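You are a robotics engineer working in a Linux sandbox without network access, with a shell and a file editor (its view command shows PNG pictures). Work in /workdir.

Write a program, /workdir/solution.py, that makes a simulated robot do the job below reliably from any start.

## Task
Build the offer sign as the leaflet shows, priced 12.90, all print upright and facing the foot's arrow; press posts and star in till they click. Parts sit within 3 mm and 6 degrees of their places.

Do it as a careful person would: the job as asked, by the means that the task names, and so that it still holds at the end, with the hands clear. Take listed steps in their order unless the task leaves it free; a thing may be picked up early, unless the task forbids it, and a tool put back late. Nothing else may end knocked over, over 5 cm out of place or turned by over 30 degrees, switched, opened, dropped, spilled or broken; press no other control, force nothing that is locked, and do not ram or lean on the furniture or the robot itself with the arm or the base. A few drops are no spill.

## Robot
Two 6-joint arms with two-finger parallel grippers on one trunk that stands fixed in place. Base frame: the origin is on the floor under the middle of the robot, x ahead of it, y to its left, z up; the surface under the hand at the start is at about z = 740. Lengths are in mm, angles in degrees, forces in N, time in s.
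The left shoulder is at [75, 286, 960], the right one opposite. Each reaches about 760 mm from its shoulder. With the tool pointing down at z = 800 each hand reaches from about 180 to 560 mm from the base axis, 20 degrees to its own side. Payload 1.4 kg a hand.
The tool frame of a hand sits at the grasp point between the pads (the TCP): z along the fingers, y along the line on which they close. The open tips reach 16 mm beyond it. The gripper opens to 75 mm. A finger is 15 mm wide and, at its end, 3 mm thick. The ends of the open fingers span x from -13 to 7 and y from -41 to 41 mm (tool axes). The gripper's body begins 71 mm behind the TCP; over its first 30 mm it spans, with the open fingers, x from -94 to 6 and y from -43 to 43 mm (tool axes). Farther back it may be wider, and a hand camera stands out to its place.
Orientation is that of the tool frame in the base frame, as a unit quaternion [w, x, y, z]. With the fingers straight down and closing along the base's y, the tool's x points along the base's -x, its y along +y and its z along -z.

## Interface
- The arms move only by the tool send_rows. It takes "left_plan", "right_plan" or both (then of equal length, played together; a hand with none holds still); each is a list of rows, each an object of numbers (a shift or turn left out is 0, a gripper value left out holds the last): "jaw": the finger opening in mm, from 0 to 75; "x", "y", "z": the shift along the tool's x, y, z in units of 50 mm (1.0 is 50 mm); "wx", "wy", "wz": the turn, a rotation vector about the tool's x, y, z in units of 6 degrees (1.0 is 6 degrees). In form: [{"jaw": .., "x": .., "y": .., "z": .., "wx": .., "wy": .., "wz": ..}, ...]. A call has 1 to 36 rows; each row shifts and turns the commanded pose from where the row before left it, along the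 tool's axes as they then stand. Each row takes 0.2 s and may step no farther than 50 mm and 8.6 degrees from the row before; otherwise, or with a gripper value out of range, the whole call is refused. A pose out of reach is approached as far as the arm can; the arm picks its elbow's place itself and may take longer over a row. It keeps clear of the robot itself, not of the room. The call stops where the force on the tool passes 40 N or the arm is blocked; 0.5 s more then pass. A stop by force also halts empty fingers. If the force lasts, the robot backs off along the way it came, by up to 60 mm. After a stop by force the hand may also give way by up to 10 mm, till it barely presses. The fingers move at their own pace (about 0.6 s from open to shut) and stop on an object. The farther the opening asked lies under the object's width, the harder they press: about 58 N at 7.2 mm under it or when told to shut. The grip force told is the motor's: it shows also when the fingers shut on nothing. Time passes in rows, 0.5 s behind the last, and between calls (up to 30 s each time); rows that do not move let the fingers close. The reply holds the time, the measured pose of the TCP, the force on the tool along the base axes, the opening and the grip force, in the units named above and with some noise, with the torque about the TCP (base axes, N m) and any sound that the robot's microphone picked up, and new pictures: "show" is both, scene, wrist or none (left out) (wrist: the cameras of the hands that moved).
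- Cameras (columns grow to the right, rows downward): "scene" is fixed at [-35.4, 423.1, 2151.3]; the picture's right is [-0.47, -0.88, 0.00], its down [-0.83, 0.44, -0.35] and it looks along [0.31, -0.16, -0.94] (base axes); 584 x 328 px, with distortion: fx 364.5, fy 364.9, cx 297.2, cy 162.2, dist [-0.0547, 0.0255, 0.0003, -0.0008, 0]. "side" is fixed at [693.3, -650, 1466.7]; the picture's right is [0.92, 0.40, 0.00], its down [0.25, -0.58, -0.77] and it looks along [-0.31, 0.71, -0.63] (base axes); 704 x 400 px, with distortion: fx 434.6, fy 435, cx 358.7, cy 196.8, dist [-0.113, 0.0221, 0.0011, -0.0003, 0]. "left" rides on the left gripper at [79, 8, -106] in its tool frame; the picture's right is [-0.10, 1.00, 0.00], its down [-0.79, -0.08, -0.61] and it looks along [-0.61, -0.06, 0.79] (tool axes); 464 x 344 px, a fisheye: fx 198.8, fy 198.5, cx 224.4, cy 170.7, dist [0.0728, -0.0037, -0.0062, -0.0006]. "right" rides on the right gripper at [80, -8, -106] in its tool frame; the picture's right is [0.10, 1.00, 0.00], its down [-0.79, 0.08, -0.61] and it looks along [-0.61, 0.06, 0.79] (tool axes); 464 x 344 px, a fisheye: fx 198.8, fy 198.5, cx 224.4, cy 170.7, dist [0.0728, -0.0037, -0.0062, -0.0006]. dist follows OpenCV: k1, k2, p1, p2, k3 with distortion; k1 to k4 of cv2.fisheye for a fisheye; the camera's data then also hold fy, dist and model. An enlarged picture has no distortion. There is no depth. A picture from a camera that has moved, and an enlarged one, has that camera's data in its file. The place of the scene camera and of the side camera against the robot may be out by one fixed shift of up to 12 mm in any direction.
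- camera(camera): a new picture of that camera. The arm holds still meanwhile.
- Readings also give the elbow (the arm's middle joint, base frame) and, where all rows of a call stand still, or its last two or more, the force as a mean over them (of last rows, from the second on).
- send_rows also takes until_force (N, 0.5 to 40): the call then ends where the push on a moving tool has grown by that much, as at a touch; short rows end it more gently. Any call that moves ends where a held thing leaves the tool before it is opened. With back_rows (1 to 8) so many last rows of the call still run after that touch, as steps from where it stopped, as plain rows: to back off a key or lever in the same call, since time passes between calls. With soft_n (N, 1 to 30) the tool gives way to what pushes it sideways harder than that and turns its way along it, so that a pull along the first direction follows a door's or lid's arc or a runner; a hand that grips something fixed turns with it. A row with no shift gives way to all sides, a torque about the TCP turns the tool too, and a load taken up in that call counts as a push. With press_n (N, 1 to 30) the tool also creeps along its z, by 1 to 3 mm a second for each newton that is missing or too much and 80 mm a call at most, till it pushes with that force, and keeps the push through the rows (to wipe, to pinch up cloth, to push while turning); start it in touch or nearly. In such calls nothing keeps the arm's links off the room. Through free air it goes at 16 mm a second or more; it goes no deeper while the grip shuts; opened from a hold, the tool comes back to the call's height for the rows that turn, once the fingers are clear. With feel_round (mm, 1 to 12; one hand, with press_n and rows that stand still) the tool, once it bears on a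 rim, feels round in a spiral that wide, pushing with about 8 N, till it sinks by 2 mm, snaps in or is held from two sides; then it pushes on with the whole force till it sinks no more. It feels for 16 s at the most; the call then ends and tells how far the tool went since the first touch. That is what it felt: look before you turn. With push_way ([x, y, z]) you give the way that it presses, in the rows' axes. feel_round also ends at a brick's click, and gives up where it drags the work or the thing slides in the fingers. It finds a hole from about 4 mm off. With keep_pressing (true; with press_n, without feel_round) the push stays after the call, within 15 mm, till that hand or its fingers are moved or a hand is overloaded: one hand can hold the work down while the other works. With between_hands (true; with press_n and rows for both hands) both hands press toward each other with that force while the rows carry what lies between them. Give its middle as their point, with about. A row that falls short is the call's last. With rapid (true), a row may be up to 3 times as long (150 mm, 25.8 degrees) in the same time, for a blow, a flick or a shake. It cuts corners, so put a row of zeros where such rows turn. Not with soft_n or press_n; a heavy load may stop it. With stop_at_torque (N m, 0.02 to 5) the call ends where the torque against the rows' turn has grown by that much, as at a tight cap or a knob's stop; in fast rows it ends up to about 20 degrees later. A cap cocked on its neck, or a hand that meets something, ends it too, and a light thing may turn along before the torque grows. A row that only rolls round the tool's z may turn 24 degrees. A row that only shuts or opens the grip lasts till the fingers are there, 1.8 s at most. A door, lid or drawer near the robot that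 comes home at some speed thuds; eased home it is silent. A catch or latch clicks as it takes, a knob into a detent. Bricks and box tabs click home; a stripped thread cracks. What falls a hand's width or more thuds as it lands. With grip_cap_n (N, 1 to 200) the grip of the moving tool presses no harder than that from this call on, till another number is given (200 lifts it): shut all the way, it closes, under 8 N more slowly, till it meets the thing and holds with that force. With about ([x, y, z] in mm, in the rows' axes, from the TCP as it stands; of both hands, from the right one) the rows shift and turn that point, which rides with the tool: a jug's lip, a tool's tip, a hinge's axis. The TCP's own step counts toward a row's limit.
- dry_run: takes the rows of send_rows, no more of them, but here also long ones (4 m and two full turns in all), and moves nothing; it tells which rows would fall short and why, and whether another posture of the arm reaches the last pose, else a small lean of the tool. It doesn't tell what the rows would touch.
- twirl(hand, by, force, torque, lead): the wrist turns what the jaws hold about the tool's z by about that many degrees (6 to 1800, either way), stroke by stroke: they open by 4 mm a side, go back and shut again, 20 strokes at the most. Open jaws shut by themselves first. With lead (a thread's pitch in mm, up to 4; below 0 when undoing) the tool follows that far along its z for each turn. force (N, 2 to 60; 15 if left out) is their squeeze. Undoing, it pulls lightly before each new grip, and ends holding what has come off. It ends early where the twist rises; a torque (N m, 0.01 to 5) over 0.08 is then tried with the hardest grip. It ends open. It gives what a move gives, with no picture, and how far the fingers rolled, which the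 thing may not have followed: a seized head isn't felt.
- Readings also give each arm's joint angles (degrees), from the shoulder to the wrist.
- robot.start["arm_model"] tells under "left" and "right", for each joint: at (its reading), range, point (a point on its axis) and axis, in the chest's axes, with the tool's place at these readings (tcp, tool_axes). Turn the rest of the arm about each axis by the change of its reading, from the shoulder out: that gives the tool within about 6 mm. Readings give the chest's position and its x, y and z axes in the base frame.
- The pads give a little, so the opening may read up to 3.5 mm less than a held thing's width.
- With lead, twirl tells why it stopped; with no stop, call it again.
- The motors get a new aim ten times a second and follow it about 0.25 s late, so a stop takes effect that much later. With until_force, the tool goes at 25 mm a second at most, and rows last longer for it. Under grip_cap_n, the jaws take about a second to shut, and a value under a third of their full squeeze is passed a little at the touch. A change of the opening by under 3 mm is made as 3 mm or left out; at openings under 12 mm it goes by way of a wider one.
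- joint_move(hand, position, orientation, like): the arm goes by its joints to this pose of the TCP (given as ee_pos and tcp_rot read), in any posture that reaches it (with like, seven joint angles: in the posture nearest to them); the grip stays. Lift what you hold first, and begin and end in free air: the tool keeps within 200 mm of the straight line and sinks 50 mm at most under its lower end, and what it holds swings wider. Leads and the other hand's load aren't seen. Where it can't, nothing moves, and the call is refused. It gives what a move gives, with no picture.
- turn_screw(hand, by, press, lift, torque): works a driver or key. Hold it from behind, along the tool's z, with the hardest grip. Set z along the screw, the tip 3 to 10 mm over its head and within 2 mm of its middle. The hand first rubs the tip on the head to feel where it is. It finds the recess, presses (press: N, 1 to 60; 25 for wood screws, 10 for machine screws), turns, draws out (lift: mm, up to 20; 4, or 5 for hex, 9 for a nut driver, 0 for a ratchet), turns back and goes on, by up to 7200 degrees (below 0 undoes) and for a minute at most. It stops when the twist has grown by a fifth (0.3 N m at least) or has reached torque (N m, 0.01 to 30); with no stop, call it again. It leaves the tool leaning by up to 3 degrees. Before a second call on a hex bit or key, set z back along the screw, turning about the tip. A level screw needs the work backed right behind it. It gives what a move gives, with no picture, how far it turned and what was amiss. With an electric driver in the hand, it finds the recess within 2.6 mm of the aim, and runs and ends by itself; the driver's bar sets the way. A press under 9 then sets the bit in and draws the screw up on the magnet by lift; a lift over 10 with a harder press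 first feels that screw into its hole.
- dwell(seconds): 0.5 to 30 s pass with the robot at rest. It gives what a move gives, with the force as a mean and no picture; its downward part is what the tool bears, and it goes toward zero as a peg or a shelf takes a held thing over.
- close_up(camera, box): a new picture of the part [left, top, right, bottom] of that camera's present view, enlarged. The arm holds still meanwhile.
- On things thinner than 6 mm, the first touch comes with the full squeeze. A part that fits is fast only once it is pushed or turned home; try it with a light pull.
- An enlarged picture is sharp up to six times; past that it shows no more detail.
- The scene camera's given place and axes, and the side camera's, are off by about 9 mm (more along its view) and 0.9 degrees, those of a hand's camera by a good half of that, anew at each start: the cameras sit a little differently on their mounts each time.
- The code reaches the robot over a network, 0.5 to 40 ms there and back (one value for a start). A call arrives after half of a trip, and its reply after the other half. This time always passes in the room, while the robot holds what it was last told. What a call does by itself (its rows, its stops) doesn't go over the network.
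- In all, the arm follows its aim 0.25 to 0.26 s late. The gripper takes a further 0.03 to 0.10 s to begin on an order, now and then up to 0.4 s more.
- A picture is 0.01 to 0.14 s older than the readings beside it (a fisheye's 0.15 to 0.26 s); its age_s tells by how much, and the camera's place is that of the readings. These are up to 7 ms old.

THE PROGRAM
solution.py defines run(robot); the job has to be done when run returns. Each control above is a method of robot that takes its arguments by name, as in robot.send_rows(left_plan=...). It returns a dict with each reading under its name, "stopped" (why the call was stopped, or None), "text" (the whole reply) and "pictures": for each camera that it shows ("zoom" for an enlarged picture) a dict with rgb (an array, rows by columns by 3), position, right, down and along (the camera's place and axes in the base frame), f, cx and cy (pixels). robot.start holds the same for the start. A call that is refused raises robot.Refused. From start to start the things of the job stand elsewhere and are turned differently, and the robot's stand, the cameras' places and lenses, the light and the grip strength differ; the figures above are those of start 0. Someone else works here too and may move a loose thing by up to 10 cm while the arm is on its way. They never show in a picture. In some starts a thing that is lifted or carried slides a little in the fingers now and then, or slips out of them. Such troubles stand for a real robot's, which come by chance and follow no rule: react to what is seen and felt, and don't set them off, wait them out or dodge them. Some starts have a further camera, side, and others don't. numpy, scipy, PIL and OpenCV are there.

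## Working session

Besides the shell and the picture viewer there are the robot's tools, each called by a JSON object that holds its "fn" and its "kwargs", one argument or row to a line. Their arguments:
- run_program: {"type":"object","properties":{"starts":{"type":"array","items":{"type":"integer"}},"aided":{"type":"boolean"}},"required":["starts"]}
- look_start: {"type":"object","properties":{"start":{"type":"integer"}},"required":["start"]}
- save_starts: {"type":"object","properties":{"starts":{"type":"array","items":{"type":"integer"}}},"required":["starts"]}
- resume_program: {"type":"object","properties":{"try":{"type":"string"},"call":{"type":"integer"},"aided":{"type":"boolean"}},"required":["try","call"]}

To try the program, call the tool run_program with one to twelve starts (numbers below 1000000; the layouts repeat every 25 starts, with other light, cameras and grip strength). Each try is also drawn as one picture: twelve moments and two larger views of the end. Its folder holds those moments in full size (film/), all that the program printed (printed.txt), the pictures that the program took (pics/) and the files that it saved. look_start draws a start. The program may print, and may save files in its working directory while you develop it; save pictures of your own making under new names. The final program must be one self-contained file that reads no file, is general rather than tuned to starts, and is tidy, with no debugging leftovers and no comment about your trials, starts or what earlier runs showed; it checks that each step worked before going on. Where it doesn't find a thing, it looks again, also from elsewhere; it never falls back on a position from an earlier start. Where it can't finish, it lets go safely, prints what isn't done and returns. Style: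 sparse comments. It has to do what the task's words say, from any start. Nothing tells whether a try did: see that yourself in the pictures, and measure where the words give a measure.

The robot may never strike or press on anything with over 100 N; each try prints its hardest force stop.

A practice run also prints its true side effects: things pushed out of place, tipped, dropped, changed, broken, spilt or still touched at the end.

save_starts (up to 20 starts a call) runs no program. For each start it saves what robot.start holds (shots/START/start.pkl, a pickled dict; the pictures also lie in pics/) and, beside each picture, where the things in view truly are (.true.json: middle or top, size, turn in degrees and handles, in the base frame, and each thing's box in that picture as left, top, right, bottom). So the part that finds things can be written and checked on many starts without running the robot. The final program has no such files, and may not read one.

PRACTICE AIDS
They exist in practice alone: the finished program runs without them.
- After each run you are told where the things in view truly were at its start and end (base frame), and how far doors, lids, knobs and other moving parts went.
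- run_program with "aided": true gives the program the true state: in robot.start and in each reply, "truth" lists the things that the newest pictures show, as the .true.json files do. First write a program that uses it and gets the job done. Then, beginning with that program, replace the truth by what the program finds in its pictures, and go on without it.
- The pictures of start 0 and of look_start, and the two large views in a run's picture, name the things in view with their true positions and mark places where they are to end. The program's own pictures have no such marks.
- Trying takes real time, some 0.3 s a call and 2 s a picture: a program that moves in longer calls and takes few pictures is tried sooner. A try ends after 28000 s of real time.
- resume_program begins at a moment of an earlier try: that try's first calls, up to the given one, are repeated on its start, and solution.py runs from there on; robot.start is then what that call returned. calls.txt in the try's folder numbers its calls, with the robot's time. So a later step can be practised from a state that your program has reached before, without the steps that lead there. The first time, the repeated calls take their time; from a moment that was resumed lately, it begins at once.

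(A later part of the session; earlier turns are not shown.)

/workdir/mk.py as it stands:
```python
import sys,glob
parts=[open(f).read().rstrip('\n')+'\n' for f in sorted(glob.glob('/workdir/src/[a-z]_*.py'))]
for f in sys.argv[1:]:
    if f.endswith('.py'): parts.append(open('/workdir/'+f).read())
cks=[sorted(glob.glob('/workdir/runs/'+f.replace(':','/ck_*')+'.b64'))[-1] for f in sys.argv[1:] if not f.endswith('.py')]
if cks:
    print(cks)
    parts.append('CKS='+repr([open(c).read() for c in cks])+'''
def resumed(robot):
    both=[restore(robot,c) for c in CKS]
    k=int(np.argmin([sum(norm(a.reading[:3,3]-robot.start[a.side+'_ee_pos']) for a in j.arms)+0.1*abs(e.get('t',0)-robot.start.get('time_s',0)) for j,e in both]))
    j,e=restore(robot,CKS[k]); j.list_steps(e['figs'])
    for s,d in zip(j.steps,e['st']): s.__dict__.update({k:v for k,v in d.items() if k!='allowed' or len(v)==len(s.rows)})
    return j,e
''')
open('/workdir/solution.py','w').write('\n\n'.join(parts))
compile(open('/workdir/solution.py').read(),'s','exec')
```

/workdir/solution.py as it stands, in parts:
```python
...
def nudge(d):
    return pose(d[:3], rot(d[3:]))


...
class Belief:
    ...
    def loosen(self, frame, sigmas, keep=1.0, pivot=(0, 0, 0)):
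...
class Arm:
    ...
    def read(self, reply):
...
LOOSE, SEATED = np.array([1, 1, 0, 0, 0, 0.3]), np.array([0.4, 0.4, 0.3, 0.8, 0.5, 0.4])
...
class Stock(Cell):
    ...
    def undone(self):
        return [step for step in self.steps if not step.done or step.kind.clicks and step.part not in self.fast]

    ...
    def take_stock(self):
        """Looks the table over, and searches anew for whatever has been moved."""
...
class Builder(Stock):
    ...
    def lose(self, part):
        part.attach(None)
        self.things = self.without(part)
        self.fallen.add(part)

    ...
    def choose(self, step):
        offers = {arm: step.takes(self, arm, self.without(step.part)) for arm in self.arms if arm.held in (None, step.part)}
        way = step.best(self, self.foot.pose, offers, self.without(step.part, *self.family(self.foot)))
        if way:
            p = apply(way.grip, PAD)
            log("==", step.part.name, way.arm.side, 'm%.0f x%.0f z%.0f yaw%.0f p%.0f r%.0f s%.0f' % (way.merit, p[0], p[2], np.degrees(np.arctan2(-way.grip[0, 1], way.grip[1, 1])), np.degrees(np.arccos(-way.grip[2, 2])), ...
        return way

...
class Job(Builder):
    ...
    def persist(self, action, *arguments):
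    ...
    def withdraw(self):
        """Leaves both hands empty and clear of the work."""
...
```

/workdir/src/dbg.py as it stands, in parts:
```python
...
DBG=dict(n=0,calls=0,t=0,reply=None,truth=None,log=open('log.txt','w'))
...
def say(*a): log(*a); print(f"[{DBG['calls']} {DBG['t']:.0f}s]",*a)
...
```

{"fn": "resume_program", "kwargs": {
  "try": "044_start61",
  "call": 272,
  "aided": true
}}

```text
start 61: the program ran to its end; ended at 598 s after 43 calls; force stops 0; side effects: none; picture: runs/045_start61/film.png
truly, at the start (base frame, mm): sign foot middle [421.0, 118.0, 757.0], turned 89.0 degrees; name slat middle [449.0, 394.0, 769.0], turned -90.0 degrees; header slat middle [504.0, 394.0, 769.0], turned -90.0 degrees; price cassette middle [281.0, 411.0, 778.0], turned -89.0 degrees; figure nine tile middle [316.0, -141.0, 780.0], turned -75.0 degrees; figure one tile middle [353.0, -276.0, 780.0], turned -75.0 degrees; figure zero tile middle [377.0, -124.0, 780.0], turned -75.0 degrees; figure two tile middle [396.0, -191.0, 780.0], turned -75.0 degrees; top rail middle [588.0, 229.0, 749.0], turned -83.0 degrees; sign post middle [623.0, -318.0, 846.0], turned -90.0 degrees; sign post middle [623.0, -238.0, 846.0], turned -90.0 degrees; sale star middle [394.0, 394.0, 788.0], turned -90.0 degrees; figure five tile middle [334.0, -208.0, 780.0], turned -75.0 degrees; tile block middle [365.0, -200.0, 751.0], turned -75.0 degrees; figure seven tile middle [414.0, -259.0, 780.0], turned -75.0 degrees; slat block middle [449.0, 394.0, 750.0], turned -90.0 degrees
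truly, at the end (base frame, mm): sign foot middle [393.0, 28.0, 757.0], turned 140.0 degrees; name slat middle [393.0, 28.0, 795.0], turned 140.0 degrees; header slat middle [504.0, 394.0, 769.0], turned -90.0 degrees; price cassette middle [281.0, 411.0, 778.0], turned -89.0 degrees; figure nine tile middle [316.0, -141.0, 780.0], turned -75.0 degrees; figure one tile middle [353.0, -276.0, 780.0], turned -75.0 degrees; figure zero tile middle [377.0, -124.0, 780.0], turned -75.0 degrees; figure two tile middle [396.0, -191.0, 780.0], turned -75.0 degrees; top rail middle [588.0, 229.0, 749.0], turned -83.0 degrees; sign post middle [473.0, -41.0, 851.0], turned -41.0 degrees; sign post middle [312.0, 97.0, 851.0], turned -41.0 degrees; sale star middle [394.0, 394.0, 788.0], turned -90.0 degrees
[307 577s] DONE
```

{"fn": "resume_program", "kwargs": {
  "try": "044_start50",
  "call": 190,
  "aided": true
}}

```text
start 50: the program ran to its end; ended at 651 s after 113 calls; force stops 0; side effects: none; picture: runs/046_start50/film.png
truly, at the start (base frame, mm): sign foot middle [600.0, -85.0, 757.0], turned -161.0 degrees; name slat middle [457.0, 279.0, 769.0], turned -62.0 degrees; header slat middle [506.0, 306.0, 769.0], turned -62.0 degrees; price cassette middle [270.0, 434.0, 778.0], turned -92.0 degrees; figure nine tile middle [259.0, -129.0, 780.0], turned -76.0 degrees; figure one tile middle [293.0, -265.0, 780.0], turned -76.0 degrees; figure zero tile middle [321.0, -113.0, 780.0], turned -76.0 degrees; figure two tile middle [338.0, -181.0, 780.0], turned -76.0 degrees; top rail middle [384.0, 67.0, 749.0], turned -12.0 degrees; sign post middle [521.0, -327.0, 846.0], turned -121.0 degrees; sign post middle [563.0, -258.0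, 846.0], turned -121.0 degrees; sale star middle [409.0, 253.0, 788.0], turned -62.0 degrees; figure five tile middle [276.0, -197.0, 780.0], turned -76.0 degrees; figure seven tile middle [355.0, -249.0, 780.0], turned -76.0 degrees; tile block middle [307.0, -189.0, 751.0], turned -76.0 degrees; post block middle [542.0, -292.0, 757.0], turned -121.0 degrees
truly, at the end (base frame, mm): sign foot middle [274.0, 179.0, 757.0], turned 82.0 degrees; name slat middle [457.0, 279.0, 769.0], turned -62.0 degrees; header slat middle [506.0, 306.0, 769.0], turned -62.0 degrees; price cassette middle [270.0, 434.0, 778.0], turned -92.0 degrees; figure nine tile middle [259.0, -129.0, 780.0], turned -76.0 degrees; figure one tile middle [293.0, -265.0, 780.0], turned -76.0 degrees; figure zero tile middle [321.0, -113.0, 780.0], turned -76.0 degrees; figure two tile middle [338.0, -181.0, 780.0], turned -76.0 degrees; top rail middle [405.0, 523.0, 749.0], turned 61.0 degrees; sign post middle [288.0, 284.0, 851.0], turned -98.0 degrees; sign post middle [259.0, 73.0, 851.0], turned -97.0 degrees; sale star middle [409.0, 253.0, 788.0], turned -62.0 degrees; end cap middle [299.0, -632.0, 751.0], turned -178.0 degrees
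[208 486s] DROP post [ 563.3 -172.8  887.1]
[292 622s] DONE
```

```bash
cd /workdir; grep -E "==|touch|seated|TROUBLE|which|no route|found" runs/045_start61/log.txt runs/046_start50/log.txt | cut -d: -f2- | cut -c1-180; cat lg.sh
```

```text
[272 510s] == name slat left m19 x60 z32 yaw180 p10 r0 s36 [1. 0.]
[307 577s]   fit#8 seated d3.8 foot 70/70 tileb 74/74 tile 51/51 post 81/79 names 89/89 post 79/79 top  23/23
[307 577s] seated [ 0.  -0.2  1.4 -0.9 -0.1 -0.1] [ 0.  -0.2  1.4 -0.9 -0.1 -0.1]
[190 436s] == post right m22 x0 z95 yaw180 p58 r0 s0 [-1.  1.]
[211 491s] TROUBLE dropped on purpose 
[220 500s] == post right m22 x0 z95 yaw180 p58 r0 s0 [-1. -1.]
[265 564s]   fit#15 seated d5.2 foot 75/68 slatb 89/89 names 71/71 post 86/86 top  66/66 pricc 73/70
[265 564s] seated [-0.3 -0.   1.2 -0.2 -0.3 -0.1] [-0.3 -0.   1.2 -0.2 -0.3 -0.1]
[265 564s] == post left m25 x0 z145 yaw-0 p0 r0 s0 [1. 1.]
[292 622s]   fit#19 seated d3.2 foot 66/58 post 85/84 pricc 72/68
[292 622s] seated [-0.  0. -0.  0. -0. -0.] [-0.  0. -0.  0. -0. -0.]
#!/bin/bash
# lg.sh RUN [pattern]
grep -E "${2:-==|hover [0-9]|guide|seated \[|click|TROUBLE|!}" runs/$1/log.txt | sed 's/^\[\([0-9]*\) [0-9]*s\]/\1/; s/  */ /g; s/\[ /[/g; s/\] hand \[.*/]/; s/\. \]/]/g' | cut -c1-${W:-140}
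```

```bash
cd /workdir; awk -F'[][ ]' '$2>=272' runs/044_start61/log.txt | grep -E "==|seated|TROUBLE" | cut -c1-160 | head -5;  awk -F'[][ ]' '$2>=208 && $2<=253' runs/044_start50/log.txt | grep -E "==|seated|TROUBLE|stock" | cut -c1-100 | head -5
```

```text
[272 510s]   fit#62 seated d3.8 foot 83/83 post 83/83 postb 78/73
[272 510s] seated [ 0.  -0.  -0.  -0.   0.1  0. ] [ 0.  -0.  -0.  -0.   0.1  0. ]
[272 510s] == name slat left m19 x60 z32 yaw180 p10 r0 s36 [1. 0.]
[307 572s]   fit#72 seated d4.8 foot 67/67 tileb 75/75 tile 49/49 post 83/83 names 86/86 post 77/77 top  23/23
[307 572s] seated [ 0.   0.3  5.  -0.8 -1.4 -0.8] [ 0.   0.3  5.  -0.8 -1.4 -0.8]
[211 487s] TROUBLE dropped on purpose 
[221 501s]   fit#53 stock d2.6 foot 80/74 slatb 91/91 names 60/41 heads 57/57 star 44/44 tileb 72/69
```

```bash
cd /workdir; cat > ex/e9.py <<'EOF'
def run(robot):
    j,e=resumed(robot); DBG['drops']=[]; j.figures=e['figs']
    for a in j.arms: a.lost=True; a.read(robot.start)
    st=j.undone()[0]
    if st.kind.jams:
        st.way=j.choose(st); st.entered=True; j.seats[st.part]=st.way.seat
        st.part.parent,st.part.local=j.foot,st.way.seat@nudge(np.array([0,0,5,-.8,-1.4,-.8])); j.belief.loosen(st.part,SEATED,keep=0)
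    else:
        j.lose(st.part); j.take_stock()
    try:
        j.persist(j.do,st); say('DONE')
    except (Trouble,robot.Refused) as e: say('GAVE UP',e)
    except Exception: say(traceback.format_exc()[-600:])
    j.withdraw()
EOF
python3 mk.py src/dbg.py ex/e8.py ex/e9.py 044_start61:step2; cp solution.py /tmp/s61.py
```

```text
['/workdir/runs/044_start61/ck_0272_step2.b64']
```

{"fn": "resume_program", "kwargs": {
  "try": "044_start61",
  "call": 307,
  "aided": true
}}

```text
start 61: the program ran to its end; ended at 617 s after 22 calls; force stops 0; side effects: none; picture: runs/047_start61/film.png
truly, at the start (base frame, mm): sign foot middle [421.0, 118.0, 757.0], turned 89.0 degrees; name slat middle [449.0, 394.0, 769.0], turned -90.0 degrees; header slat middle [504.0, 394.0, 769.0], turned -90.0 degrees; price cassette middle [281.0, 411.0, 778.0], turned -89.0 degrees; figure nine tile middle [316.0, -141.0, 780.0], turned -75.0 degrees; figure one tile middle [353.0, -276.0, 780.0], turned -75.0 degrees; figure zero tile middle [377.0, -124.0, 780.0], turned -75.0 degrees; figure two tile middle [396.0, -191.0, 780.0], turned -75.0 degrees; top rail middle [588.0, 229.0, 749.0], turned -83.0 degrees; sign post middle [623.0, -318.0, 846.0], turned -90.0 degrees; sign post middle [623.0, -238.0, 846.0], turned -90.0 degrees; sale star middle [394.0, 394.0, 788.0], turned -90.0 degrees; figure five tile middle [334.0, -208.0, 780.0], turned -75.0 degrees; tile block middle [365.0, -200.0, 751.0], turned -75.0 degrees; figure seven tile middle [414.0, -259.0, 780.0], turned -75.0 degrees; slat block middle [449.0, 394.0, 750.0], turned -90.0 degrees
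truly, at the end (base frame, mm): sign foot middle [393.0, 28.0, 757.0], turned 140.0 degrees; name slat middle [393.0, 28.0, 795.0], turned 139.0 degrees; header slat middle [504.0, 394.0, 769.0], turned -90.0 degrees; price cassette middle [281.0, 411.0, 778.0], turned -89.0 degrees; figure nine tile middle [316.0, -141.0, 780.0], turned -75.0 degrees; figure one tile middle [353.0, -276.0, 780.0], turned -75.0 degrees; figure zero tile middle [377.0, -124.0, 780.0], turned -75.0 degrees; figure two tile middle [396.0, -191.0, 780.0], turned -75.0 degrees; top rail middle [588.0, 229.0, 749.0], turned -83.0 degrees; sign post middle [473.0, -41.0, 851.0], turned -41.0 degrees; sign post middle [312.0, 97.0, 851.0], turned -41.0 degrees; sale star middle [394.0, 394.0, 788.0], turned -90.0 degrees
[287 603s] DONE
```

```bash
cd /workdir; python3 mk.py src/dbg.py ex/e8.py ex/e9.py 044_start50:step1
```

```text
['/workdir/runs/044_start50/ck_0190_step1.b64']
```

{"fn": "resume_program", "kwargs": {
  "try": "044_start50",
  "call": 221,
  "aided": true
}}

```text
start 50: the program ran to its end; ended at 759 s after 146 calls; force stops 0; side effects: none; picture: runs/048_start50/film.png
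truly, at the start (base frame, mm): sign foot middle [600.0, -85.0, 757.0], turned -161.0 degrees; name slat middle [457.0, 279.0, 769.0], turned -62.0 degrees; header slat middle [506.0, 306.0, 769.0], turned -62.0 degrees; price cassette middle [270.0, 434.0, 778.0], turned -92.0 degrees; figure nine tile middle [259.0, -129.0, 780.0], turned -76.0 degrees; figure one tile middle [293.0, -265.0, 780.0], turned -76.0 degrees; figure zero tile middle [321.0, -113.0, 780.0], turned -76.0 degrees; figure two tile middle [338.0, -181.0, 780.0], turned -76.0 degrees; top rail middle [384.0, 67.0, 749.0], turned -12.0 degrees; sign post middle [521.0, -327.0, 846.0], turned -121.0 degrees; sign post middle [563.0, -258.0, 846.0], turned -121.0 degrees; sale star middle [409.0, 253.0, 788.0], turned -62.0 degrees; figure five tile middle [276.0, -197.0, 780.0], turned -76.0 degrees; figure seven tile middle [355.0, -249.0, 780.0], turned -76.0 degrees; tile block middle [307.0, -189.0, 751.0], turned -76.0 degrees; post block middle [542.0, -292.0, 757.0], turned -121.0 degrees
truly, at the end (base frame, mm): sign foot middle [274.0, 178.0, 757.0], turned 82.0 degrees; name slat middle [457.0, 279.0, 769.0], turned -62.0 degrees; header slat middle [506.0, 306.0, 769.0], turned -62.0 degrees; price cassette middle [270.0, 434.0, 778.0], turned -92.0 degrees; figure nine tile middle [259.0, -129.0, 780.0], turned -76.0 degrees; figure one tile middle [293.0, -265.0, 780.0], turned -76.0 degrees; figure zero tile middle [321.0, -113.0, 780.0], turned -76.0 degrees; figure two tile middle [338.0, -181.0, 780.0], turned -76.0 degrees; top rail middle [405.0, 523.0, 749.0], turned 61.0 degrees; sign post middle [288.0, 284.0, 851.0], turned -98.0 degrees; sign post middle [259.0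, 73.0, 851.0], turned -97.0 degrees; sale star middle [409.0, 253.0, 788.0], turned -62.0 degrees; end cap middle [299.0, -632.0, 751.0], turned -178.0 degrees
[327 736s] DONE
```

```bash
cd /workdir; grep -E "==|touch|seated|TROUBLE|which|no route|found" runs/047_start61/log.txt runs/048_start50/log.txt | cut -d: -f2- | cut -c1-180
```

```text
[272 0s] == name slat left m19 x60 z32 yaw180 p10 r0 s36 [1. 0.]
[272 0s] == push 19.0 ('left', array([  -2. ,  -30.3,    0. ,    0. ,    0. , -165. ]))
[277 590s]   fit#1 touch d2.8 foot 78/45 names 85/85 post 71/71 post 74/74
[281 595s] touch [-1.1  1.2  3.2 -0.  -0.2 -0.1]
[287 603s]   fit#2 seated d3.7 leaf 39/39 foot 58/58 slatb 78/71 names 86/86 heads 35/35 post 76/76 post 82/82 top  76/61
[287 603s] seated [ 0.  -0.1  0.7 -1.5 -0.1 -0.1] [ 0.  -0.1  0.7 -1.5 -0.1 -0.1]
[240 600s]   which way [ 54.1  34.2  -8.9 -19.3] [0 0 0 0]
[240 600s]   fit#15 found d6.5 post 78/34
[240 600s] found 0.73 0.78 [587.4  -3.6 753. ] up [-10.   -0.1  -0. ] true [[574.0, 6.0, 752.0]]
[240 600s] == lift right 220 m7 tilt 30
[260 637s]   which way [ 39.9  20.  -38.5 -68. ] [0 0 0 0]
[260 637s] == pass left 87 m44
[280 676s] == post left m25 x0 z145 yaw-90 p0 r0 s0 [1. 1.]
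[327 736s]   fit#36 seated d3.9 foot 57/53 slatb 73/73 star 40/40 post 78/75 top  79/76 pricc 47/47
[327 736s] seated [ 0.  -0.1 -0.   0.1  0.   0. ] [ 0.  -0.1 -0.   0.1  0.   0. ]
```

```bash
cd /workdir; sed -i 's/^DROPS=.*/DROPS={}/; s/^RDROPS,RSTEPS=.*/RDROPS,RSTEPS=[],11/' ex/e8.py; python3 mk.py src/dbg.py ex/e8.py; rm -rf src_049; cp -r src src_049
```

```text
(no output)
```

{"fn": "run_program", "kwargs": {
  "starts": [75,76,77,78,79,80,81,82,83,84,85,86],
  "aided": true
}}

```text
start 75: the program ran to its end; ended at 1177 s after 608 calls; force stops 0; side effects: none; picture: runs/049_start75/film.png
truly, at the start (base frame, mm): sign foot middle [600.0, -85.0, 757.0], turned -161.0 degrees; name slat middle [457.0, 279.0, 769.0], turned -62.0 degrees; header slat middle [506.0, 306.0, 769.0], turned -62.0 degrees; price cassette middle [270.0, 434.0, 778.0], turned -92.0 degrees; figure nine tile middle [259.0, -129.0, 780.0], turned -76.0 degrees; figure one tile middle [293.0, -265.0, 780.0], turned -76.0 degrees; figure zero tile middle [321.0, -113.0, 780.0], turned -76.0 degrees; figure two tile middle [338.0, -181.0, 780.0], turned -76.0 degrees; top rail middle [384.0, 67.0, 749.0], turned -12.0 degrees; sign post middle [521.0, -327.0, 846.0], turned -121.0 degrees; sign post middle [563.0, -258.0, 846.0], turned -121.0 degrees; sale star middle [409.0, 253.0, 788.0], turned -62.0 degrees; figure five tile middle [276.0, -197.0, 780.0], turned -76.0 degrees; figure seven tile middle [355.0, -249.0, 780.0], turned -76.0 degrees; tile block middle [307.0, -189.0, 751.0], turned -76.0 degrees; slat block middle [457.0, 279.0, 750.0], turned -62.0 degrees
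truly, at the end (base frame, mm): sign foot middle [326.0, 56.0, 757.0], turned -151.0 degrees; name slat middle [326.0, 56.0, 795.0], turned -151.0 degrees; header slat middle [326.0, 56.0, 913.0], turned -151.0 degrees; price cassette middle [327.0, 56.0, 854.0], turned -151.0 degrees; figure nine tile middle [307.0, 44.0, 856.0], turned -151.0 degrees; figure one tile middle [386.0, 88.0, 856.0], turned -151.0 degrees; figure zero tile middle [269.0, 24.0, 856.0], turned -151.0 degrees; figure two tile middle [349.0, 68.0, 856.0], turned -151.0 degrees; top rail middle [327.0, 57.0, 945.0], turned -151.0 degrees; sign post middle [419.0, 107.0, 851.0], turned 29.0 degrees; sign post middle [234.0, 5.0, 851.0], turned 29.0 degrees; sale star middle [327.0, 57.0, 983.0], turned -151.0 degrees; end cap middle [299.0, -632.0, 751.0], turned -178.0 degrees
The sign is built.

start 76: the program ran to its end; ended at 1332 s after 698 calls; force stops 0; side effects: none; picture: runs/049_start76/film.png
truly, at the start (base frame, mm): sign foot middle [463.0, 50.0, 757.0], turned 78.0 degrees; name slat middle [522.0, 376.0, 769.0], turned -77.0 degrees; header slat middle [575.0, 389.0, 769.0], turned -77.0 degrees; price cassette middle [359.0, 323.0, 778.0], turned -77.0 degrees; figure nine tile middle [477.0, -215.0, 780.0], turned -87.0 degrees; figure one tile middle [484.0, -355.0, 780.0], turned -87.0 degrees; figure zero tile middle [541.0, -212.0, 780.0], turned -87.0 degrees; figure two tile middle [544.0, -281.0, 780.0], turned -87.0 degrees; top rail middle [314.0, 8.0, 749.0], turned -104.0 degrees; sign post middle [703.0, -273.0, 846.0], turned -127.0 degrees; sign post middle [751.0, -208.0, 846.0], turned -127.0 degrees; sale star middle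 [468.0, 363.0, 788.0], turned -77.0 degrees; figure five tile middle [481.0, -285.0, 780.0], turned -87.0 degrees; tile block middle [513.0, -283.0, 751.0], turned -87.0 degrees; figure seven tile middle [548.0, -351.0, 780.0], turned -87.0 degrees; slat block middle [522.0, 376.0, 750.0], turned -77.0 degrees
truly, at the end (base frame, mm): sign foot middle [391.0, 16.0, 757.0], turned 104.0 degrees; name slat middle [391.0, 16.0, 795.0], turned 104.0 degrees; header slat middle [392.0, 17.0, 913.0], turned 104.0 degrees; price cassette middle [391.0, 16.0, 854.0], turned 104.0 degrees; figure nine tile middle [386.0, 39.0, 856.0], turned 104.0 degrees; figure one tile middle [407.0, -49.0, 856.0], turned 104.0 degrees; figure zero tile middle [376.0, 80.0, 856.0], turned 104.0 degrees; figure two tile middle [397.0, -8.0, 856.0], turned 104.0 degrees; top rail middle [391.0, 15.0, 945.0], turned 104.0 degrees; sign post middle [416.0, -87.0, 851.0], turned -76.0 degrees; sign post middle [366.0, 119.0, 851.0], turned -76.0 degrees; sale star middle [391.0, 15.0, 983.0], turned 104.0 degrees
The sign is built.

start 77: the program ran to its end; ended at 1166 s after 633 calls; force stops 0; side effects: none; picture: runs/049_start77/film.png
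truly, at the start (base frame, mm): sign foot middle [467.0, 113.0, 757.0], turned 90.0 degrees; name slat middle [504.0, 426.0, 769.0], turned -100.0 degrees; header slat middle [558.0, 416.0, 769.0], turned -100.0 degrees; price cassette middle [357.0, 371.0, 778.0], turned -90.0 degrees; figure nine tile middle [443.0, -175.0, 780.0], turned -77.0 degrees; figure one tile middle [475.0, -311.0, 780.0], turned -77.0 degrees; figure zero tile middle [505.0, -160.0, 780.0], turned -77.0 degrees; figure two tile middle [521.0, -228.0, 780.0], turned -77.0 degrees; top rail middle [331.0, 98.0, 749.0], turned 79.0 degrees; sign post middle [669.0, -281.0, 846.0], turned -89.0 degrees; sign post middle [668.0, -201.0, 846.0], turned -89.0 degrees; sale star middle [449.0, 435.0, 788.0], turned -100.0 degrees; end cap middle [349.0, -632.0, 751.0], turned -178.0 degrees; end cap middle [409.0, -632.0, 751.0], turned -178.0 degrees; figure five tile middle [459.0, -243.0, 780.0], turned -77.0 degrees; figure seven tile middle [537.0, -296.0, 780.0], turned -77.0 degrees
truly, at the end (base frame, mm): sign foot middle [353.0, 54.0, 757.0], turned 90.0 degrees; name slat middle [353.0, 54.0, 795.0], turned 90.0 degrees; header slat middle [353.0, 54.0, 913.0], turned 90.0 degrees; price cassette middle [352.0, 54.0, 854.0], turned 90.0 degrees; figure nine tile middle [353.0, 77.0, 856.0], turned 90.0 degrees; figure one tile middle [352.0, -13.0, 856.0], turned 90.0 degrees; figure zero tile middle [353.0, 121.0, 856.0], turned 90.0 degrees; figure two tile middle [352.0, 30.0, 856.0], turned 90.0 degrees; top rail middle [352.0, 54.0, 945.0], turned 90.0 degrees; sign post middle [353.0, -52.0, 851.0], turned -90.0 degrees; sign post middle [353.0, 160.0, 851.0], turned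 -89.0 degrees; sale star middle [352.0, 54.0, 983.0], turned 90.0 degrees
The sign is built.

start 78: the program ran to its end; ended at 1325 s after 712 calls; force stops 1, the hardest at 40 N; side effects: none; picture: runs/049_start78/film.png
truly, at the start (base frame, mm): sign foot middle [529.0, 158.0, 757.0], turned -24.0 degrees; name slat middle [547.0, 434.0, 769.0], turned -70.0 degrees; header slat middle [598.0, 452.0, 769.0], turned -70.0 degrees; price cassette middle [378.0, 407.0, 778.0], turned -76.0 degrees; figure nine tile middle [400.0, -184.0, 780.0], turned -79.0 degrees; figure one tile middle [427.0, -322.0, 780.0], turned -79.0 degrees; figure zero tile middle [463.0, -172.0, 780.0], turned -79.0 degrees; figure two tile middle [476.0, -241.0, 780.0], turned -79.0 degrees; top rail middle [637.0, -144.0, 749.0], turned -106.0 degrees; sign post middle [737.0, -314.0, 846.0], turned -99.0 degrees; sign post middle [749.0, -235.0, 846.0], turned -99.0 degrees; sale star middle [495.0, 415.0, 788.0], turned -70.0 degrees; figure five tile middle [413.0, -253.0, 780.0], turned -79.0 degrees; figure seven tile middle [490.0, -309.0, 780.0], turned -79.0 degrees; end cap middle [399.0, -632.0, 751.0], turned -178.0 degrees; tile block middle [445.0, -247.0, 751.0], turned -79.0 degrees
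truly, at the end (base frame, mm): sign foot middle [378.0, 86.0, 757.0], turned -80.0 degrees; name slat middle [378.0, 86.0, 795.0], turned -80.0 degrees; header slat middle [379.0, 86.0, 913.0], turned -80.0 degrees; price cassette middle [378.0, 87.0, 854.0], turned -80.0 degrees; figure nine tile middle [382.0, 63.0, 856.0], turned -80.0 degrees; figure one tile middle [366.0, 152.0, 856.0], turned -79.0 degrees; figure zero tile middle [389.0, 21.0, 856.0], turned -80.0 degrees; figure two tile middle [374.0, 110.0, 856.0], turned -80.0 degrees; top rail middle [377.0, 87.0, 945.0], turned -80.0 degrees; sign post middle [359.0, 190.0, 851.0], turned -79.0 degrees; sign post middle [397.0, -18.0, 851.0], turned -80.0 degrees; sale star middle [377.0, 87.0, 983.0], turned -79.0 degrees
The sign is built.

start 79: the program ran to its end; ended at 1340 s after 702 calls; force stops 0; side effects: none; picture: runs/049_start79/film.png
truly, at the start (base frame, mm): sign foot middle [549.0, 43.0, 757.0], turned 147.0 degrees; name slat middle [468.0, 427.0, 769.0], turned -79.0 degrees; header slat middle [522.0, 437.0, 769.0], turned -79.0 degrees; price cassette middle [287.0, 373.0, 778.0], turned -87.0 degrees; figure nine tile middle [423.0, -150.0, 780.0], turned -88.0 degrees; figure one tile middle [428.0, -290.0, 780.0], turned -88.0 degrees; figure zero tile middle [487.0, -147.0, 780.0], turned -88.0 degrees; figure two tile middle [490.0, -217.0, 780.0], turned -88.0 degrees; top rail middle [293.0, -24.0, 749.0], turned 81.0 degrees; sign post middle [662.0, -312.0, 846.0], turned -57.0 degrees; sign post middle [618.0, -244.0, 846.0], turned -57.0 degrees; sale star middle [414.0, 416.0, 788.0], turned -79.0 degrees; end cap middle [349.0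, -632.0, 751.0], turned -178.0 degrees; end cap middle [409.0, -632.0, 751.0], turned -178.0 degrees; figure seven tile middle [492.0, -287.0, 780.0], turned -88.0 degrees; figure five tile middle [426.0, -220.0, 780.0], turned -88.0 degrees
truly, at the end (base frame, mm): sign foot middle [394.0, 76.0, 757.0], turned 178.0 degrees; name slat middle [394.0, 76.0, 795.0], turned 178.0 degrees; header slat middle [394.0, 76.0, 913.0], turned 177.0 degrees; price cassette middle [395.0, 75.0, 854.0], turned 178.0 degrees; figure nine tile middle [371.0, 76.0, 856.0], turned 178.0 degrees; figure one tile middle [461.0, 72.0, 856.0], turned 177.0 degrees; figure zero tile middle [328.0, 78.0, 856.0], turned 178.0 degrees; figure two tile middle [418.0, 74.0, 856.0], turned 178.0 degrees; top rail middle [394.0, 76.0, 945.0], turned -2.0 degrees; sign post middle [288.0, 80.0, 851.0], turned -3.0 degrees; sign post middle [500.0, 71.0, 851.0], turned -3.0 degrees; sale star middle [394.0, 76.0, 983.0], turned 178.0 degrees
The sign is built.

start 80: the program ran to its end; ended at 1233 s after 682 calls; force stops 0; side effects: none; picture: runs/049_start80/film.png
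truly, at the start (base frame, mm): sign foot middle [340.0, 16.0, 757.0], turned 43.0 degrees; name slat middle [480.0, 297.0, 769.0], turned -100.0 degrees; header slat middle [535.0, 288.0, 769.0], turned -100.0 degrees; price cassette middle [239.0, 313.0, 778.0], turned -96.0 degrees; figure nine tile middle [307.0, -181.0, 780.0], turned -105.0 degrees; figure one tile middle [270.0, -317.0, 780.0], turned -105.0 degrees; figure zero tile middle [369.0, -198.0, 780.0], turned -105.0 degrees; figure two tile middle [350.0, -266.0, 780.0], turned -105.0 degrees; top rail middle [555.0, -90.0, 749.0], turned 100.0 degrees; sign post middle [695.0, -253.0, 846.0], turned -64.0 degrees; sign post middle [659.0, -181.0, 846.0], turned -64.0 degrees; sale star middle [426.0, 306.0, 788.0], turned -100.0 degrees; figure five tile middle [288.0, -249.0, 780.0], turned -105.0 degrees; tile block middle [319.0, -257.0, 751.0], turned -105.0 degrees; figure seven tile middle [332.0, -333.0, 780.0], turned -105.0 degrees; slat block middle [480.0, 297.0, 750.0], turned -100.0 degrees
truly, at the end (base frame, mm): sign foot middle [358.0, 77.0, 757.0], turned -5.0 degrees; name slat middle [358.0, 77.0, 795.0], turned -5.0 degrees; header slat middle [357.0, 77.0, 913.0], turned -5.0 degrees; price cassette middle [357.0, 77.0, 854.0], turned -5.0 degrees; figure nine tile middle [381.0, 75.0, 856.0], turned -5.0 degrees; figure one tile middle [291.0, 83.0, 856.0], turned -5.0 degrees; figure zero tile middle [423.0, 71.0, 856.0], turned -5.0 degrees; figure two tile middle [333.0, 79.0, 856.0], turned -5.0 degrees; top rail middle [357.0, 78.0, 945.0], turned -5.0 degrees; sign post middle [252.0, 86.0, 851.0], turned -5.0 degrees; sign post middle [463.0, 69.0, 851.0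], turned -5.0 degrees; sale star middle [357.0, 78.0, 983.0], turned -5.0 degrees; figure seven tile middle [333.0, -334.0, 780.0], turned -106.0 degrees; figure five tile middle [291.0, -249.0, 780.0], turned -106.0 degrees
The sign is built.

start 81: the program ran to its end; ended at 1438 s after 763 calls; force stops 0; side effects: none; picture: runs/049_start81/film.png
truly, at the start (base frame, mm): sign foot middle [546.0, -121.0, 757.0], turned 163.0 degrees; name slat middle [554.0, 270.0, 769.0], turned -94.0 degrees; header slat middle [609.0, 267.0, 769.0], turned -94.0 degrees; price cassette middle [436.0, 280.0, 778.0], turned -95.0 degrees; figure nine tile middle [425.0, -261.0, 780.0], turned -92.0 degrees; figure one tile middle [419.0, -401.0, 780.0], turned -92.0 degrees; figure zero tile middle [488.0, -264.0, 780.0], turned -92.0 degrees; figure two tile middle [485.0, -334.0, 780.0], turned -92.0 degrees; top rail middle [526.0, 63.0, 749.0], turned 8.0 degrees; sign post middle [643.0, -470.0, 846.0], turned -129.0 degrees; sign post middle [693.0, -408.0, 846.0], turned -129.0 degrees; sale star middle [499.0, 274.0, 788.0], turned -94.0 degrees; figure five tile middle [422.0, -331.0, 780.0], turned -92.0 degrees; tile block middle [454.0, -332.0, 751.0], turned -92.0 degrees; figure seven tile middle [482.0, -404.0, 780.0], turned -92.0 degrees; slat block middle [554.0, 270.0, 750.0], turned -94.0 degrees
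truly, at the end (base frame, mm): sign foot middle [417.0, 1.0, 757.0], turned -82.0 degrees; name slat middle [416.0, 2.0, 795.0], turned -82.0 degrees; header slat middle [417.0, 1.0, 913.0], turned -82.0 degrees; price cassette middle [416.0, 1.0, 854.0], turned -82.0 degrees; figure nine tile middle [418.0, -23.0, 856.0], turned -82.0 degrees; figure one tile middle [407.0, 67.0, 856.0], turned -82.0 degrees; figure zero tile middle [425.0, -65.0, 856.0], turned -82.0 degrees; figure two tile middle [413.0, 25.0, 856.0], turned -83.0 degrees; top rail middle [416.0, 0.0, 945.0], turned -82.0 degrees; sign post middle [402.0, 106.0, 851.0], turned -82.0 degrees; sign post middle [431.0, -104.0, 851.0], turned -82.0 degrees; sale star middle [416.0, 0.0, 983.0], turned -82.0 degrees
The sign is built.

start 82: the program ran to its end; ended at 1150 s after 626 calls; force stops 0; side effects: none; picture: runs/049_start82/film.png
truly, at the start (base frame, mm): sign foot middle [535.0, 142.0, 757.0], turned 51.0 degrees; name slat middle [539.0, 424.0, 769.0], turned -107.0 degrees; header slat middle [592.0, 408.0, 769.0], turned -107.0 degrees; price cassette middle [385.0, 451.0, 778.0], turned -85.0 degrees; figure nine tile middle [384.0, -116.0, 780.0], turned -93.0 degrees; figure one tile middle [376.0, -256.0, 780.0], turned -93.0 degrees; figure zero tile middle [448.0, -120.0, 780.0], turned -93.0 degrees; figure two tile middle [444.0, -190.0, 780.0], turned -93.0 degrees; top rail middle [340.0, 186.0, 749.0], turned -96.0 degrees; sign post middle [596.0, -130.0, 846.0], turned -71.0 degrees; sign post middle [569.0, -54.0, 846.0], turned -71.0 degrees; sale star middle [487.0, 440.0, 788.0], turned -107.0 degrees; end cap middle [349.0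, -582.0, 751.0], turned -178.0 degrees; figure seven tile middle [440.0, -260.0, 780.0], turned -93.0 degrees; end cap middle [409.0, -582.0, 751.0], turned -178.0 degrees; figure five tile middle [380.0, -186.0, 780.0], turned -93.0 degrees
truly, at the end (base frame, mm): sign foot middle [392.0, 54.0, 757.0], turned 156.0 degrees; name slat middle [392.0, 54.0, 795.0], turned 156.0 degrees; header slat middle [391.0, 53.0, 913.0], turned 156.0 degrees; price cassette middle [392.0, 53.0, 854.0], turned 156.0 degrees; figure nine tile middle [371.0, 63.0, 856.0], turned 156.0 degrees; figure one tile middle [453.0, 26.0, 856.0], turned 156.0 degrees; figure zero tile middle [331.0, 80.0, 856.0], turned 156.0 degrees; figure two tile middle [414.0, 43.0, 856.0], turned 156.0 degrees; top rail middle [392.0, 54.0, 945.0], turned -24.0 degrees; sign post middle [295.0, 96.0, 851.0], turned -23.0 degrees; sign post middle [489.0, 11.0, 851.0], turned -24.0 degrees; sale star middle [392.0, 54.0, 983.0], turned 156.0 degrees
The sign is built.

start 83: the program ran to its end; ended at 1433 s after 837 calls; force stops 0; side effects: none; picture: runs/049_start83/film.png
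truly, at the start (base frame, mm): sign foot middle [487.0, -2.0, 757.0], turned 169.0 degrees; name slat middle [461.0, 335.0, 769.0], turned -84.0 degrees; header slat middle [515.0, 341.0, 769.0], turned -84.0 degrees; price cassette middle [346.0, 300.0, 778.0], turned -89.0 degrees; figure nine tile middle [342.0, -193.0, 780.0], turned -101.0 degrees; figure one tile middle [315.0, -331.0, 780.0], turned -101.0 degrees; figure zero tile middle [405.0, -205.0, 780.0], turned -101.0 degrees; figure two tile middle [391.0, -274.0, 780.0], turned -101.0 degrees; top rail middle [281.0, 301.0, 749.0], turned 95.0 degrees; sign post middle [568.0, -335.0, 846.0], turned -90.0 degrees; sign post middle [568.0, -255.0, 846.0], turned -90.0 degrees; sale star middle [406.0, 329.0, 788.0], turned -84.0 degrees; figure five tile middle [329.0, -262.0, 780.0], turned -101.0 degrees; tile block middle [360.0, -268.0, 751.0], turned -101.0 degrees; figure seven tile middle [378.0, -343.0, 780.0], turned -101.0 degrees; post block middle [568.0, -295.0, 757.0], turned -90.0 degrees
truly, at the end (base frame, mm): sign foot middle [404.0, 43.0, 757.0], turned 141.0 degrees; name slat middle [404.0, 43.0, 795.0], turned 141.0 degrees; header slat middle [404.0, 43.0, 913.0], turned 141.0 degrees; price cassette middle [404.0, 43.0, 854.0], turned 141.0 degrees; figure nine tile middle [384.0, 57.0, 856.0], turned 141.0 degrees; figure one tile middle [456.0, 1.0, 856.0], turned 141.0 degrees; figure zero tile middle [353.0, 85.0, 856.0], turned 141.0 degrees; figure two tile middle [423.0, 27.0, 856.0], turned 141.0 degrees; top rail middle [403.0, 43.0, 945.0], turned 141.0 degrees; sign post middle [486.0, -24.0, 851.0], turned -39.0 degrees; sign post middle [322.0, 110.0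, 851.0], turned 140.0 degrees; sale star middle [403.0, 43.0, 983.0], turned 141.0 degrees
The sign is built.

start 84: the program ran to its end; ended at 1225 s after 669 calls; force stops 0; side effects: none; picture: runs/049_start84/film.png
truly, at the start (base frame, mm): sign foot middle [540.0, 65.0, 757.0], turned 58.0 degrees; name slat middle [478.0, 427.0, 769.0], turned -65.0 degrees; header slat middle [528.0, 450.0, 769.0], turned -65.0 degrees; price cassette middle [304.0, 296.0, 778.0], turned -84.0 degrees; figure nine tile middle [400.0, -184.0, 780.0], turned -62.0 degrees; figure one tile middle [465.0, -308.0, 780.0], turned -62.0 degrees; figure zero tile middle [457.0, -154.0, 780.0], turned -62.0 degrees; figure two tile middle [490.0, -216.0, 780.0], turned -62.0 degrees; top rail middle [385.0, 120.0, 749.0], turned -91.0 degrees; sign post middle [748.0, -204.0, 846.0], turned -58.0 degrees; sign post middle [705.0, -137.0, 846.0], turned -58.0 degrees; sale star middle [428.0, 404.0, 788.0], turned -65.0 degrees; figure five tile middle [433.0, -246.0, 780.0], turned -62.0 degrees; tile block middle [461.0, -231.0, 751.0], turned -62.0 degrees; figure seven tile middle [522.0, -278.0, 780.0], turned -62.0 degrees; slat block middle [478.0, 427.0, 750.0], turned -65.0 degrees
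truly, at the end (base frame, mm): sign foot middle [406.0, 50.0, 757.0], turned 1.0 degrees; name slat middle [405.0, 50.0, 795.0], turned 2.0 degrees; header slat middle [405.0, 50.0, 913.0], turned 1.0 degrees; price cassette middle [406.0, 50.0, 854.0], turned 1.0 degrees; figure nine tile middle [430.0, 49.0, 856.0], turned 1.0 degrees; figure one tile middle [339.0, 48.0, 856.0], turned 1.0 degrees; figure zero tile middle [472.0, 52.0, 856.0], turned 1.0 degrees; figure two tile middle [382.0, 49.0, 856.0], turned 1.0 degrees; top rail middle [406.0, 51.0, 945.0], turned 2.0 degrees; sign post middle [300.0, 47.0, 851.0], turned 2.0 degrees; sign post middle [512.0, 53.0, 851.0], turned 2.0 degrees; sale star middle [406.0, 51.0, 983.0], turned 2.0 degrees
The sign is built.

start 85: the program ran to its end; ended at 1121 s after 631 calls; force stops 0; side effects: none; picture: runs/049_start85/film.png
truly, at the start (base frame, mm): sign foot middle [545.0, 202.0, 757.0], turned 86.0 degrees; name slat middle [387.0, 280.0, 769.0], turned -92.0 degrees; header slat middle [442.0, 278.0, 769.0], turned -92.0 degrees; price cassette middle [278.0, 302.0, 778.0], turned -89.0 degrees; figure nine tile middle [295.0, -160.0, 780.0], turned -78.0 degrees; figure one tile middle [324.0, -297.0, 780.0], turned -78.0 degrees; figure zero tile middle [357.0, -146.0, 780.0], turned -78.0 degrees; figure two tile middle [372.0, -215.0, 780.0], turned -78.0 degrees; top rail middle [496.0, -155.0, 749.0], turned 77.0 degrees; sign post middle [623.0, -336.0, 846.0], turned -102.0 degrees; sign post middle [640.0, -258.0, 846.0], turned -102.0 degrees; sale star middle [332.0, 282.0, 788.0], turned -92.0 degrees; figure five tile middle [309.0, -228.0, 780.0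], turned -78.0 degrees; tile block middle [341.0, -222.0, 751.0], turned -78.0 degrees; figure seven tile middle [387.0, -283.0, 780.0], turned -78.0 degrees; slat block middle [387.0, 280.0, 750.0], turned -92.0 degrees
truly, at the end (base frame, mm): sign foot middle [403.0, 56.0, 757.0], turned 3.0 degrees; name slat middle [403.0, 56.0, 795.0], turned 3.0 degrees; header slat middle [403.0, 55.0, 913.0], turned 2.0 degrees; price cassette middle [403.0, 56.0, 854.0], turned 3.0 degrees; figure nine tile middle [426.0, 57.0, 856.0], turned 2.0 degrees; figure one tile middle [336.0, 53.0, 856.0], turned 3.0 degrees; figure zero tile middle [469.0, 59.0, 856.0], turned 3.0 degrees; figure two tile middle [379.0, 55.0, 856.0], turned 3.0 degrees; top rail middle [404.0, 56.0, 945.0], turned 3.0 degrees; sign post middle [297.0, 51.0, 851.0], turned 3.0 degrees; sign post middle [509.0, 60.0, 851.0], turned 3.0 degrees; sale star middle [404.0, 56.0, 983.0], turned 3.0 degrees
The sign is built.

start 86: the program ran to its end; ended at 1150 s after 673 calls; force stops 0; side effects: none; picture: runs/049_start86/film.png
truly, at the start (base frame, mm): sign foot middle [421.0, 118.0, 757.0], turned 89.0 degrees; name slat middle [449.0, 394.0, 769.0], turned -90.0 degrees; header slat middle [504.0, 394.0, 769.0], turned -90.0 degrees; price cassette middle [281.0, 411.0, 778.0], turned -89.0 degrees; figure nine tile middle [316.0, -141.0, 780.0], turned -75.0 degrees; figure one tile middle [353.0, -276.0, 780.0], turned -75.0 degrees; figure zero tile middle [377.0, -124.0, 780.0], turned -75.0 degrees; figure two tile middle [396.0, -191.0, 780.0], turned -75.0 degrees; top rail middle [588.0, 229.0, 749.0], turned -83.0 degrees; sign post middle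 [623.0, -318.0, 846.0], turned -90.0 degrees; sign post middle [623.0, -238.0, 846.0], turned -90.0 degrees; sale star middle [394.0, 394.0, 788.0], turned -90.0 degrees; figure five tile middle [334.0, -208.0, 780.0], turned -75.0 degrees; tile block middle [365.0, -200.0, 751.0], turned -75.0 degrees; figure seven tile middle [414.0, -259.0, 780.0], turned -75.0 degrees; slat block middle [449.0, 394.0, 750.0], turned -90.0 degrees
truly, at the end (base frame, mm): sign foot middle [393.0, 32.0, 757.0], turned 130.0 degrees; name slat middle [393.0, 32.0, 795.0], turned 130.0 degrees; header slat middle [393.0, 32.0, 913.0], turned 130.0 degrees; price cassette middle [393.0, 31.0, 854.0], turned 130.0 degrees; figure nine tile middle [378.0, 50.0, 856.0], turned 130.0 degrees; figure one tile middle [436.0, -20.0, 856.0], turned 130.0 degrees; figure zero tile middle [350.0, 83.0, 856.0], turned 130.0 degrees; figure two tile middle [409.0, 12.0, 856.0], turned 130.0 degrees; top rail middle [392.0, 32.0, 945.0], turned -50.0 degrees; sign post middle [461.0, -50.0, 851.0], turned -50.0 degrees; sign post middle [325.0, 113.0, 851.0], turned -50.0 degrees; sale star middle [392.0, 32.0, 983.0], turned 129.0 degrees
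The sign is built.
```

```bash
cd /workdir; for s in 75 76 77 78 79 80 81 82 83 84 85 86; do echo "--$s"; grep -E "TROUBLE|no route|== (push|rake|lift|pass)|tug|stock \[|hunt|_lost|   !" runs/049_start$s/log.txt | grep -vE "snap|head pan|None \[\]" | cut -c1-170 | head -14; done
```

```text
--75
--76
--77
--78
[70 180s] TROUBLE the foot is not where it was 
[79 192s] stock [('foot', False, array([-65.1,  55.2,  -2.4]))]
[568 1069s]    ! send_rows stopped in row 3 (left hand): the force on the tool passed its limit at 40 N (the readings are from after the stop); the commanded pose is now 
[568 1069s] TROUBLE the left arm was stopped: stopped in row 3 (left hand): the force on the tool passed its limit at 40 N (the readings are from after the stop); the com
--79
--80
--81
[69 164s] TROUBLE the top rail is not where it was 
[79 181s] stock [('top rail', False, array([-63.7,  23.5,   2.8]))]
[608 1154s]    ! send_rows stopped in row 10 (left hand): the held thing left the tool; the commanded pose is now the measured one []
[608 1154s] TROUBLE the left arm was stopped: stopped in row 10 (left hand): the held thing left the tool; the commanded pose is now the measured one 
[649 1231s] hunt top rail ['0.67', '0.65', '0.65', '-0.01'] place -0.76
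[665 1264s] == lift left 26 m19 tilt 30
--82
--83
[137 318s]    ! send_rows stopped in row 23 (right hand): the held thing left the tool; the commanded pose is now the measured one ['heard: thud']
[137 318s] TROUBLE the right arm was stopped: stopped in row 23 (right hand): the held thing left the tool; the commanded pose is now the measured one 
[179 395s] hunt post ['0.80', '0.79', '0.08', '0.08'] place -0.51
[193 425s] == lift right 243 m10 tilt 6
[215 463s] == pass left 84 m44
--84
--85
--86
```

```bash
cd /workdir; for s in 75 76 77 78 79 80 81 82 83 84 85 86; do echo "$s: $(grep -E 'which way' runs/049_start$s/log.txt | sed 's/.*\] \[/[/; s/  */ /g' | tr '\n' ' ' | cut -c1-200) | $(grep figures runs/049_start$s/log.txt | wc -l) $(grep figures runs/049_start$s/log.txt | head -1| cut -d' ' -f4- | tr -d "'(), " | cut -c1-90)"; done; for s in 75 76 77 78 79 80 81 82 83 84 85 86; do echo "$s: $(awk '/== /{printf "%s %d; ", name, n; name=$4; n=0} /_hover|hover d/{n++} END{printf "%s %d", name, n}' runs/049_start$s/log.txt)"; done
```

```text
75: [70.3 0. 22. 0. ] [99.4 0. ] [91.4 0. 68.6 0. ] [98.8 32.8 0. 0. ]  | 1 [90.9650.9410.9500.9920.9670.97]
76: [86. 0. 11. 0.] [100. 0.] [89.1 0. 59. 0. ] [99.3 0. 0. 0. ]  | 1 [90.9550.9510.9800.9920.9970.98]
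77: [86.9 0. 7. 0. ] [100. 0.] [94.7 0. 66.9 0. ] [99.5 0. 0. 0. ]  | 1 [90.9450.9710.9600.9920.9970.97]
78: [67.3 0. 24.2 0. ] [100. 0.] [91.4 0. 63.3 0. ] [99.5 25.8 0. 0. ]  | 1 [90.9450.9710.9900.9820.9870.97]
79: [55.8 0. 27.2 0. ] [99.4 0. ] [90.1 0. 67.1 0. ] [98.2 0. 0. 0. ]  | 1 [90.9550.9210.9700.9720.9970.97]
80: [75.7 0. 6. 0. ] [0. 0.] [0. 0.] [99.7 0. ] [91.9 0. 64.6 0. ] [99.5 18. 0. 0. ]  | 1 [90.950.9710.9600.9920.9970.98]
81: [86.4 0. -0.3 0. ] [100. 0.] [93.5 0. 67.4 0. ] [99.3 20.1 0. 0. ] [ 0. 98.4 0. 0. ] [81.6 0. 0. 0. ]  | 1 [90.9650.9810.9600.9820.9970.99]
82: [81.7 0. 0.8 0. ] [100. 0.] [94.9 0. 64.8 0. ] [99.2 19. 0. 0. ]  | 1 [90.9450.910.9600.9820.9870.97]
83: [69.2 0. 24.3 0. ] [99.9 0. ] [89.7 0. 65.4 0. ] [98.8 0. 0. 0. ] [0 0 0 0] [0 0 0 0]  | 3 [90.750.9310.9800.9820.9970.98]
84: [85.9 0. 7.4 0. ] [99.7 0. ] [92.8 0. 68.3 0. ] [97.3 0. 0. 0. ]  | 1 [90.9250.9710.9600.9920.9970.99]
85: [80.1 0. 17.5 0. ] [99.5 0. ] [94.2 0. 66.8 0. ] [97.6 0. 0. 0. ]  | 1 [90.9650.9610.9800.9820.9870.98]
86: [76.6 0. 6.4 0. ] [99.3 0. ] [95.8 0. 65.1 0. ] [99.1 35.9 0. 0. ]  | 1 [90.9750.9410.9500.9820.9770.97]
75:  0; post 1; post 1; post 0; name 1; price 1; tile 1; tile 1; tile 1; tile 1; header 1; top 1; star 1
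76:  0; post 1; post 0; post 1; post 0; name 1; price 1; tile 1; tile 1; tile 1; tile 1; header 1; top 1; star 1
77:  0; post 1; post 0; post 1; post 0; name 1; price 1; tile 1; tile 1; tile 1; tile 1; header 1; top 1; star 1
78:  0; post 1; post 0; post 1; post 0; name 1; price 1; tile 1; tile 1; tile 1; tile 1; header 0; header 2; top 1; star 1
79:  0; post 1; post 0; post 1; post 0; name 1; price 1; tile 1; tile 1; tile 1; tile 1; header 1; top 1; star 1
80:  0; post 1; post 0; post 1; post 0; name 1; price 1; tile 1; tile 1; tile 1; tile 1; header 4; top 1; star 1
81:  0; post 1; post 0; post 1; post 0; name 1; price 1; tile 1; tile 1; tile 1; tile 1; header 1; top 0; lift 0; top 1; star 1
82:  0; post 1; post 0; post 1; post 0; name 1; price 1; tile 1; tile 1; tile 1; tile 1; header 1; top 1; star 1
83:  0; post 0; lift 0; pass 0; post 1; post 2; post 0; name 1; price 1; tile 1; tile 1; tile 1; tile 2; header 3; top 1; star 1
84:  0; post 1; post 0; post 1; post 0; name 1; price 1; tile 1; tile 1; tile 1; tile 1; header 1; top 2; star 1
85:  0; post 1; post 0; post 1; name 1; price 1; tile 1; tile 1; tile 1; tile 1; header 1; top 1; star 1
86:  0; post 1; post 0; post 1; post 0; name 1; price 1; tile 1; tile 1; tile 1; tile 1; header 2; top 2; star 1
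```

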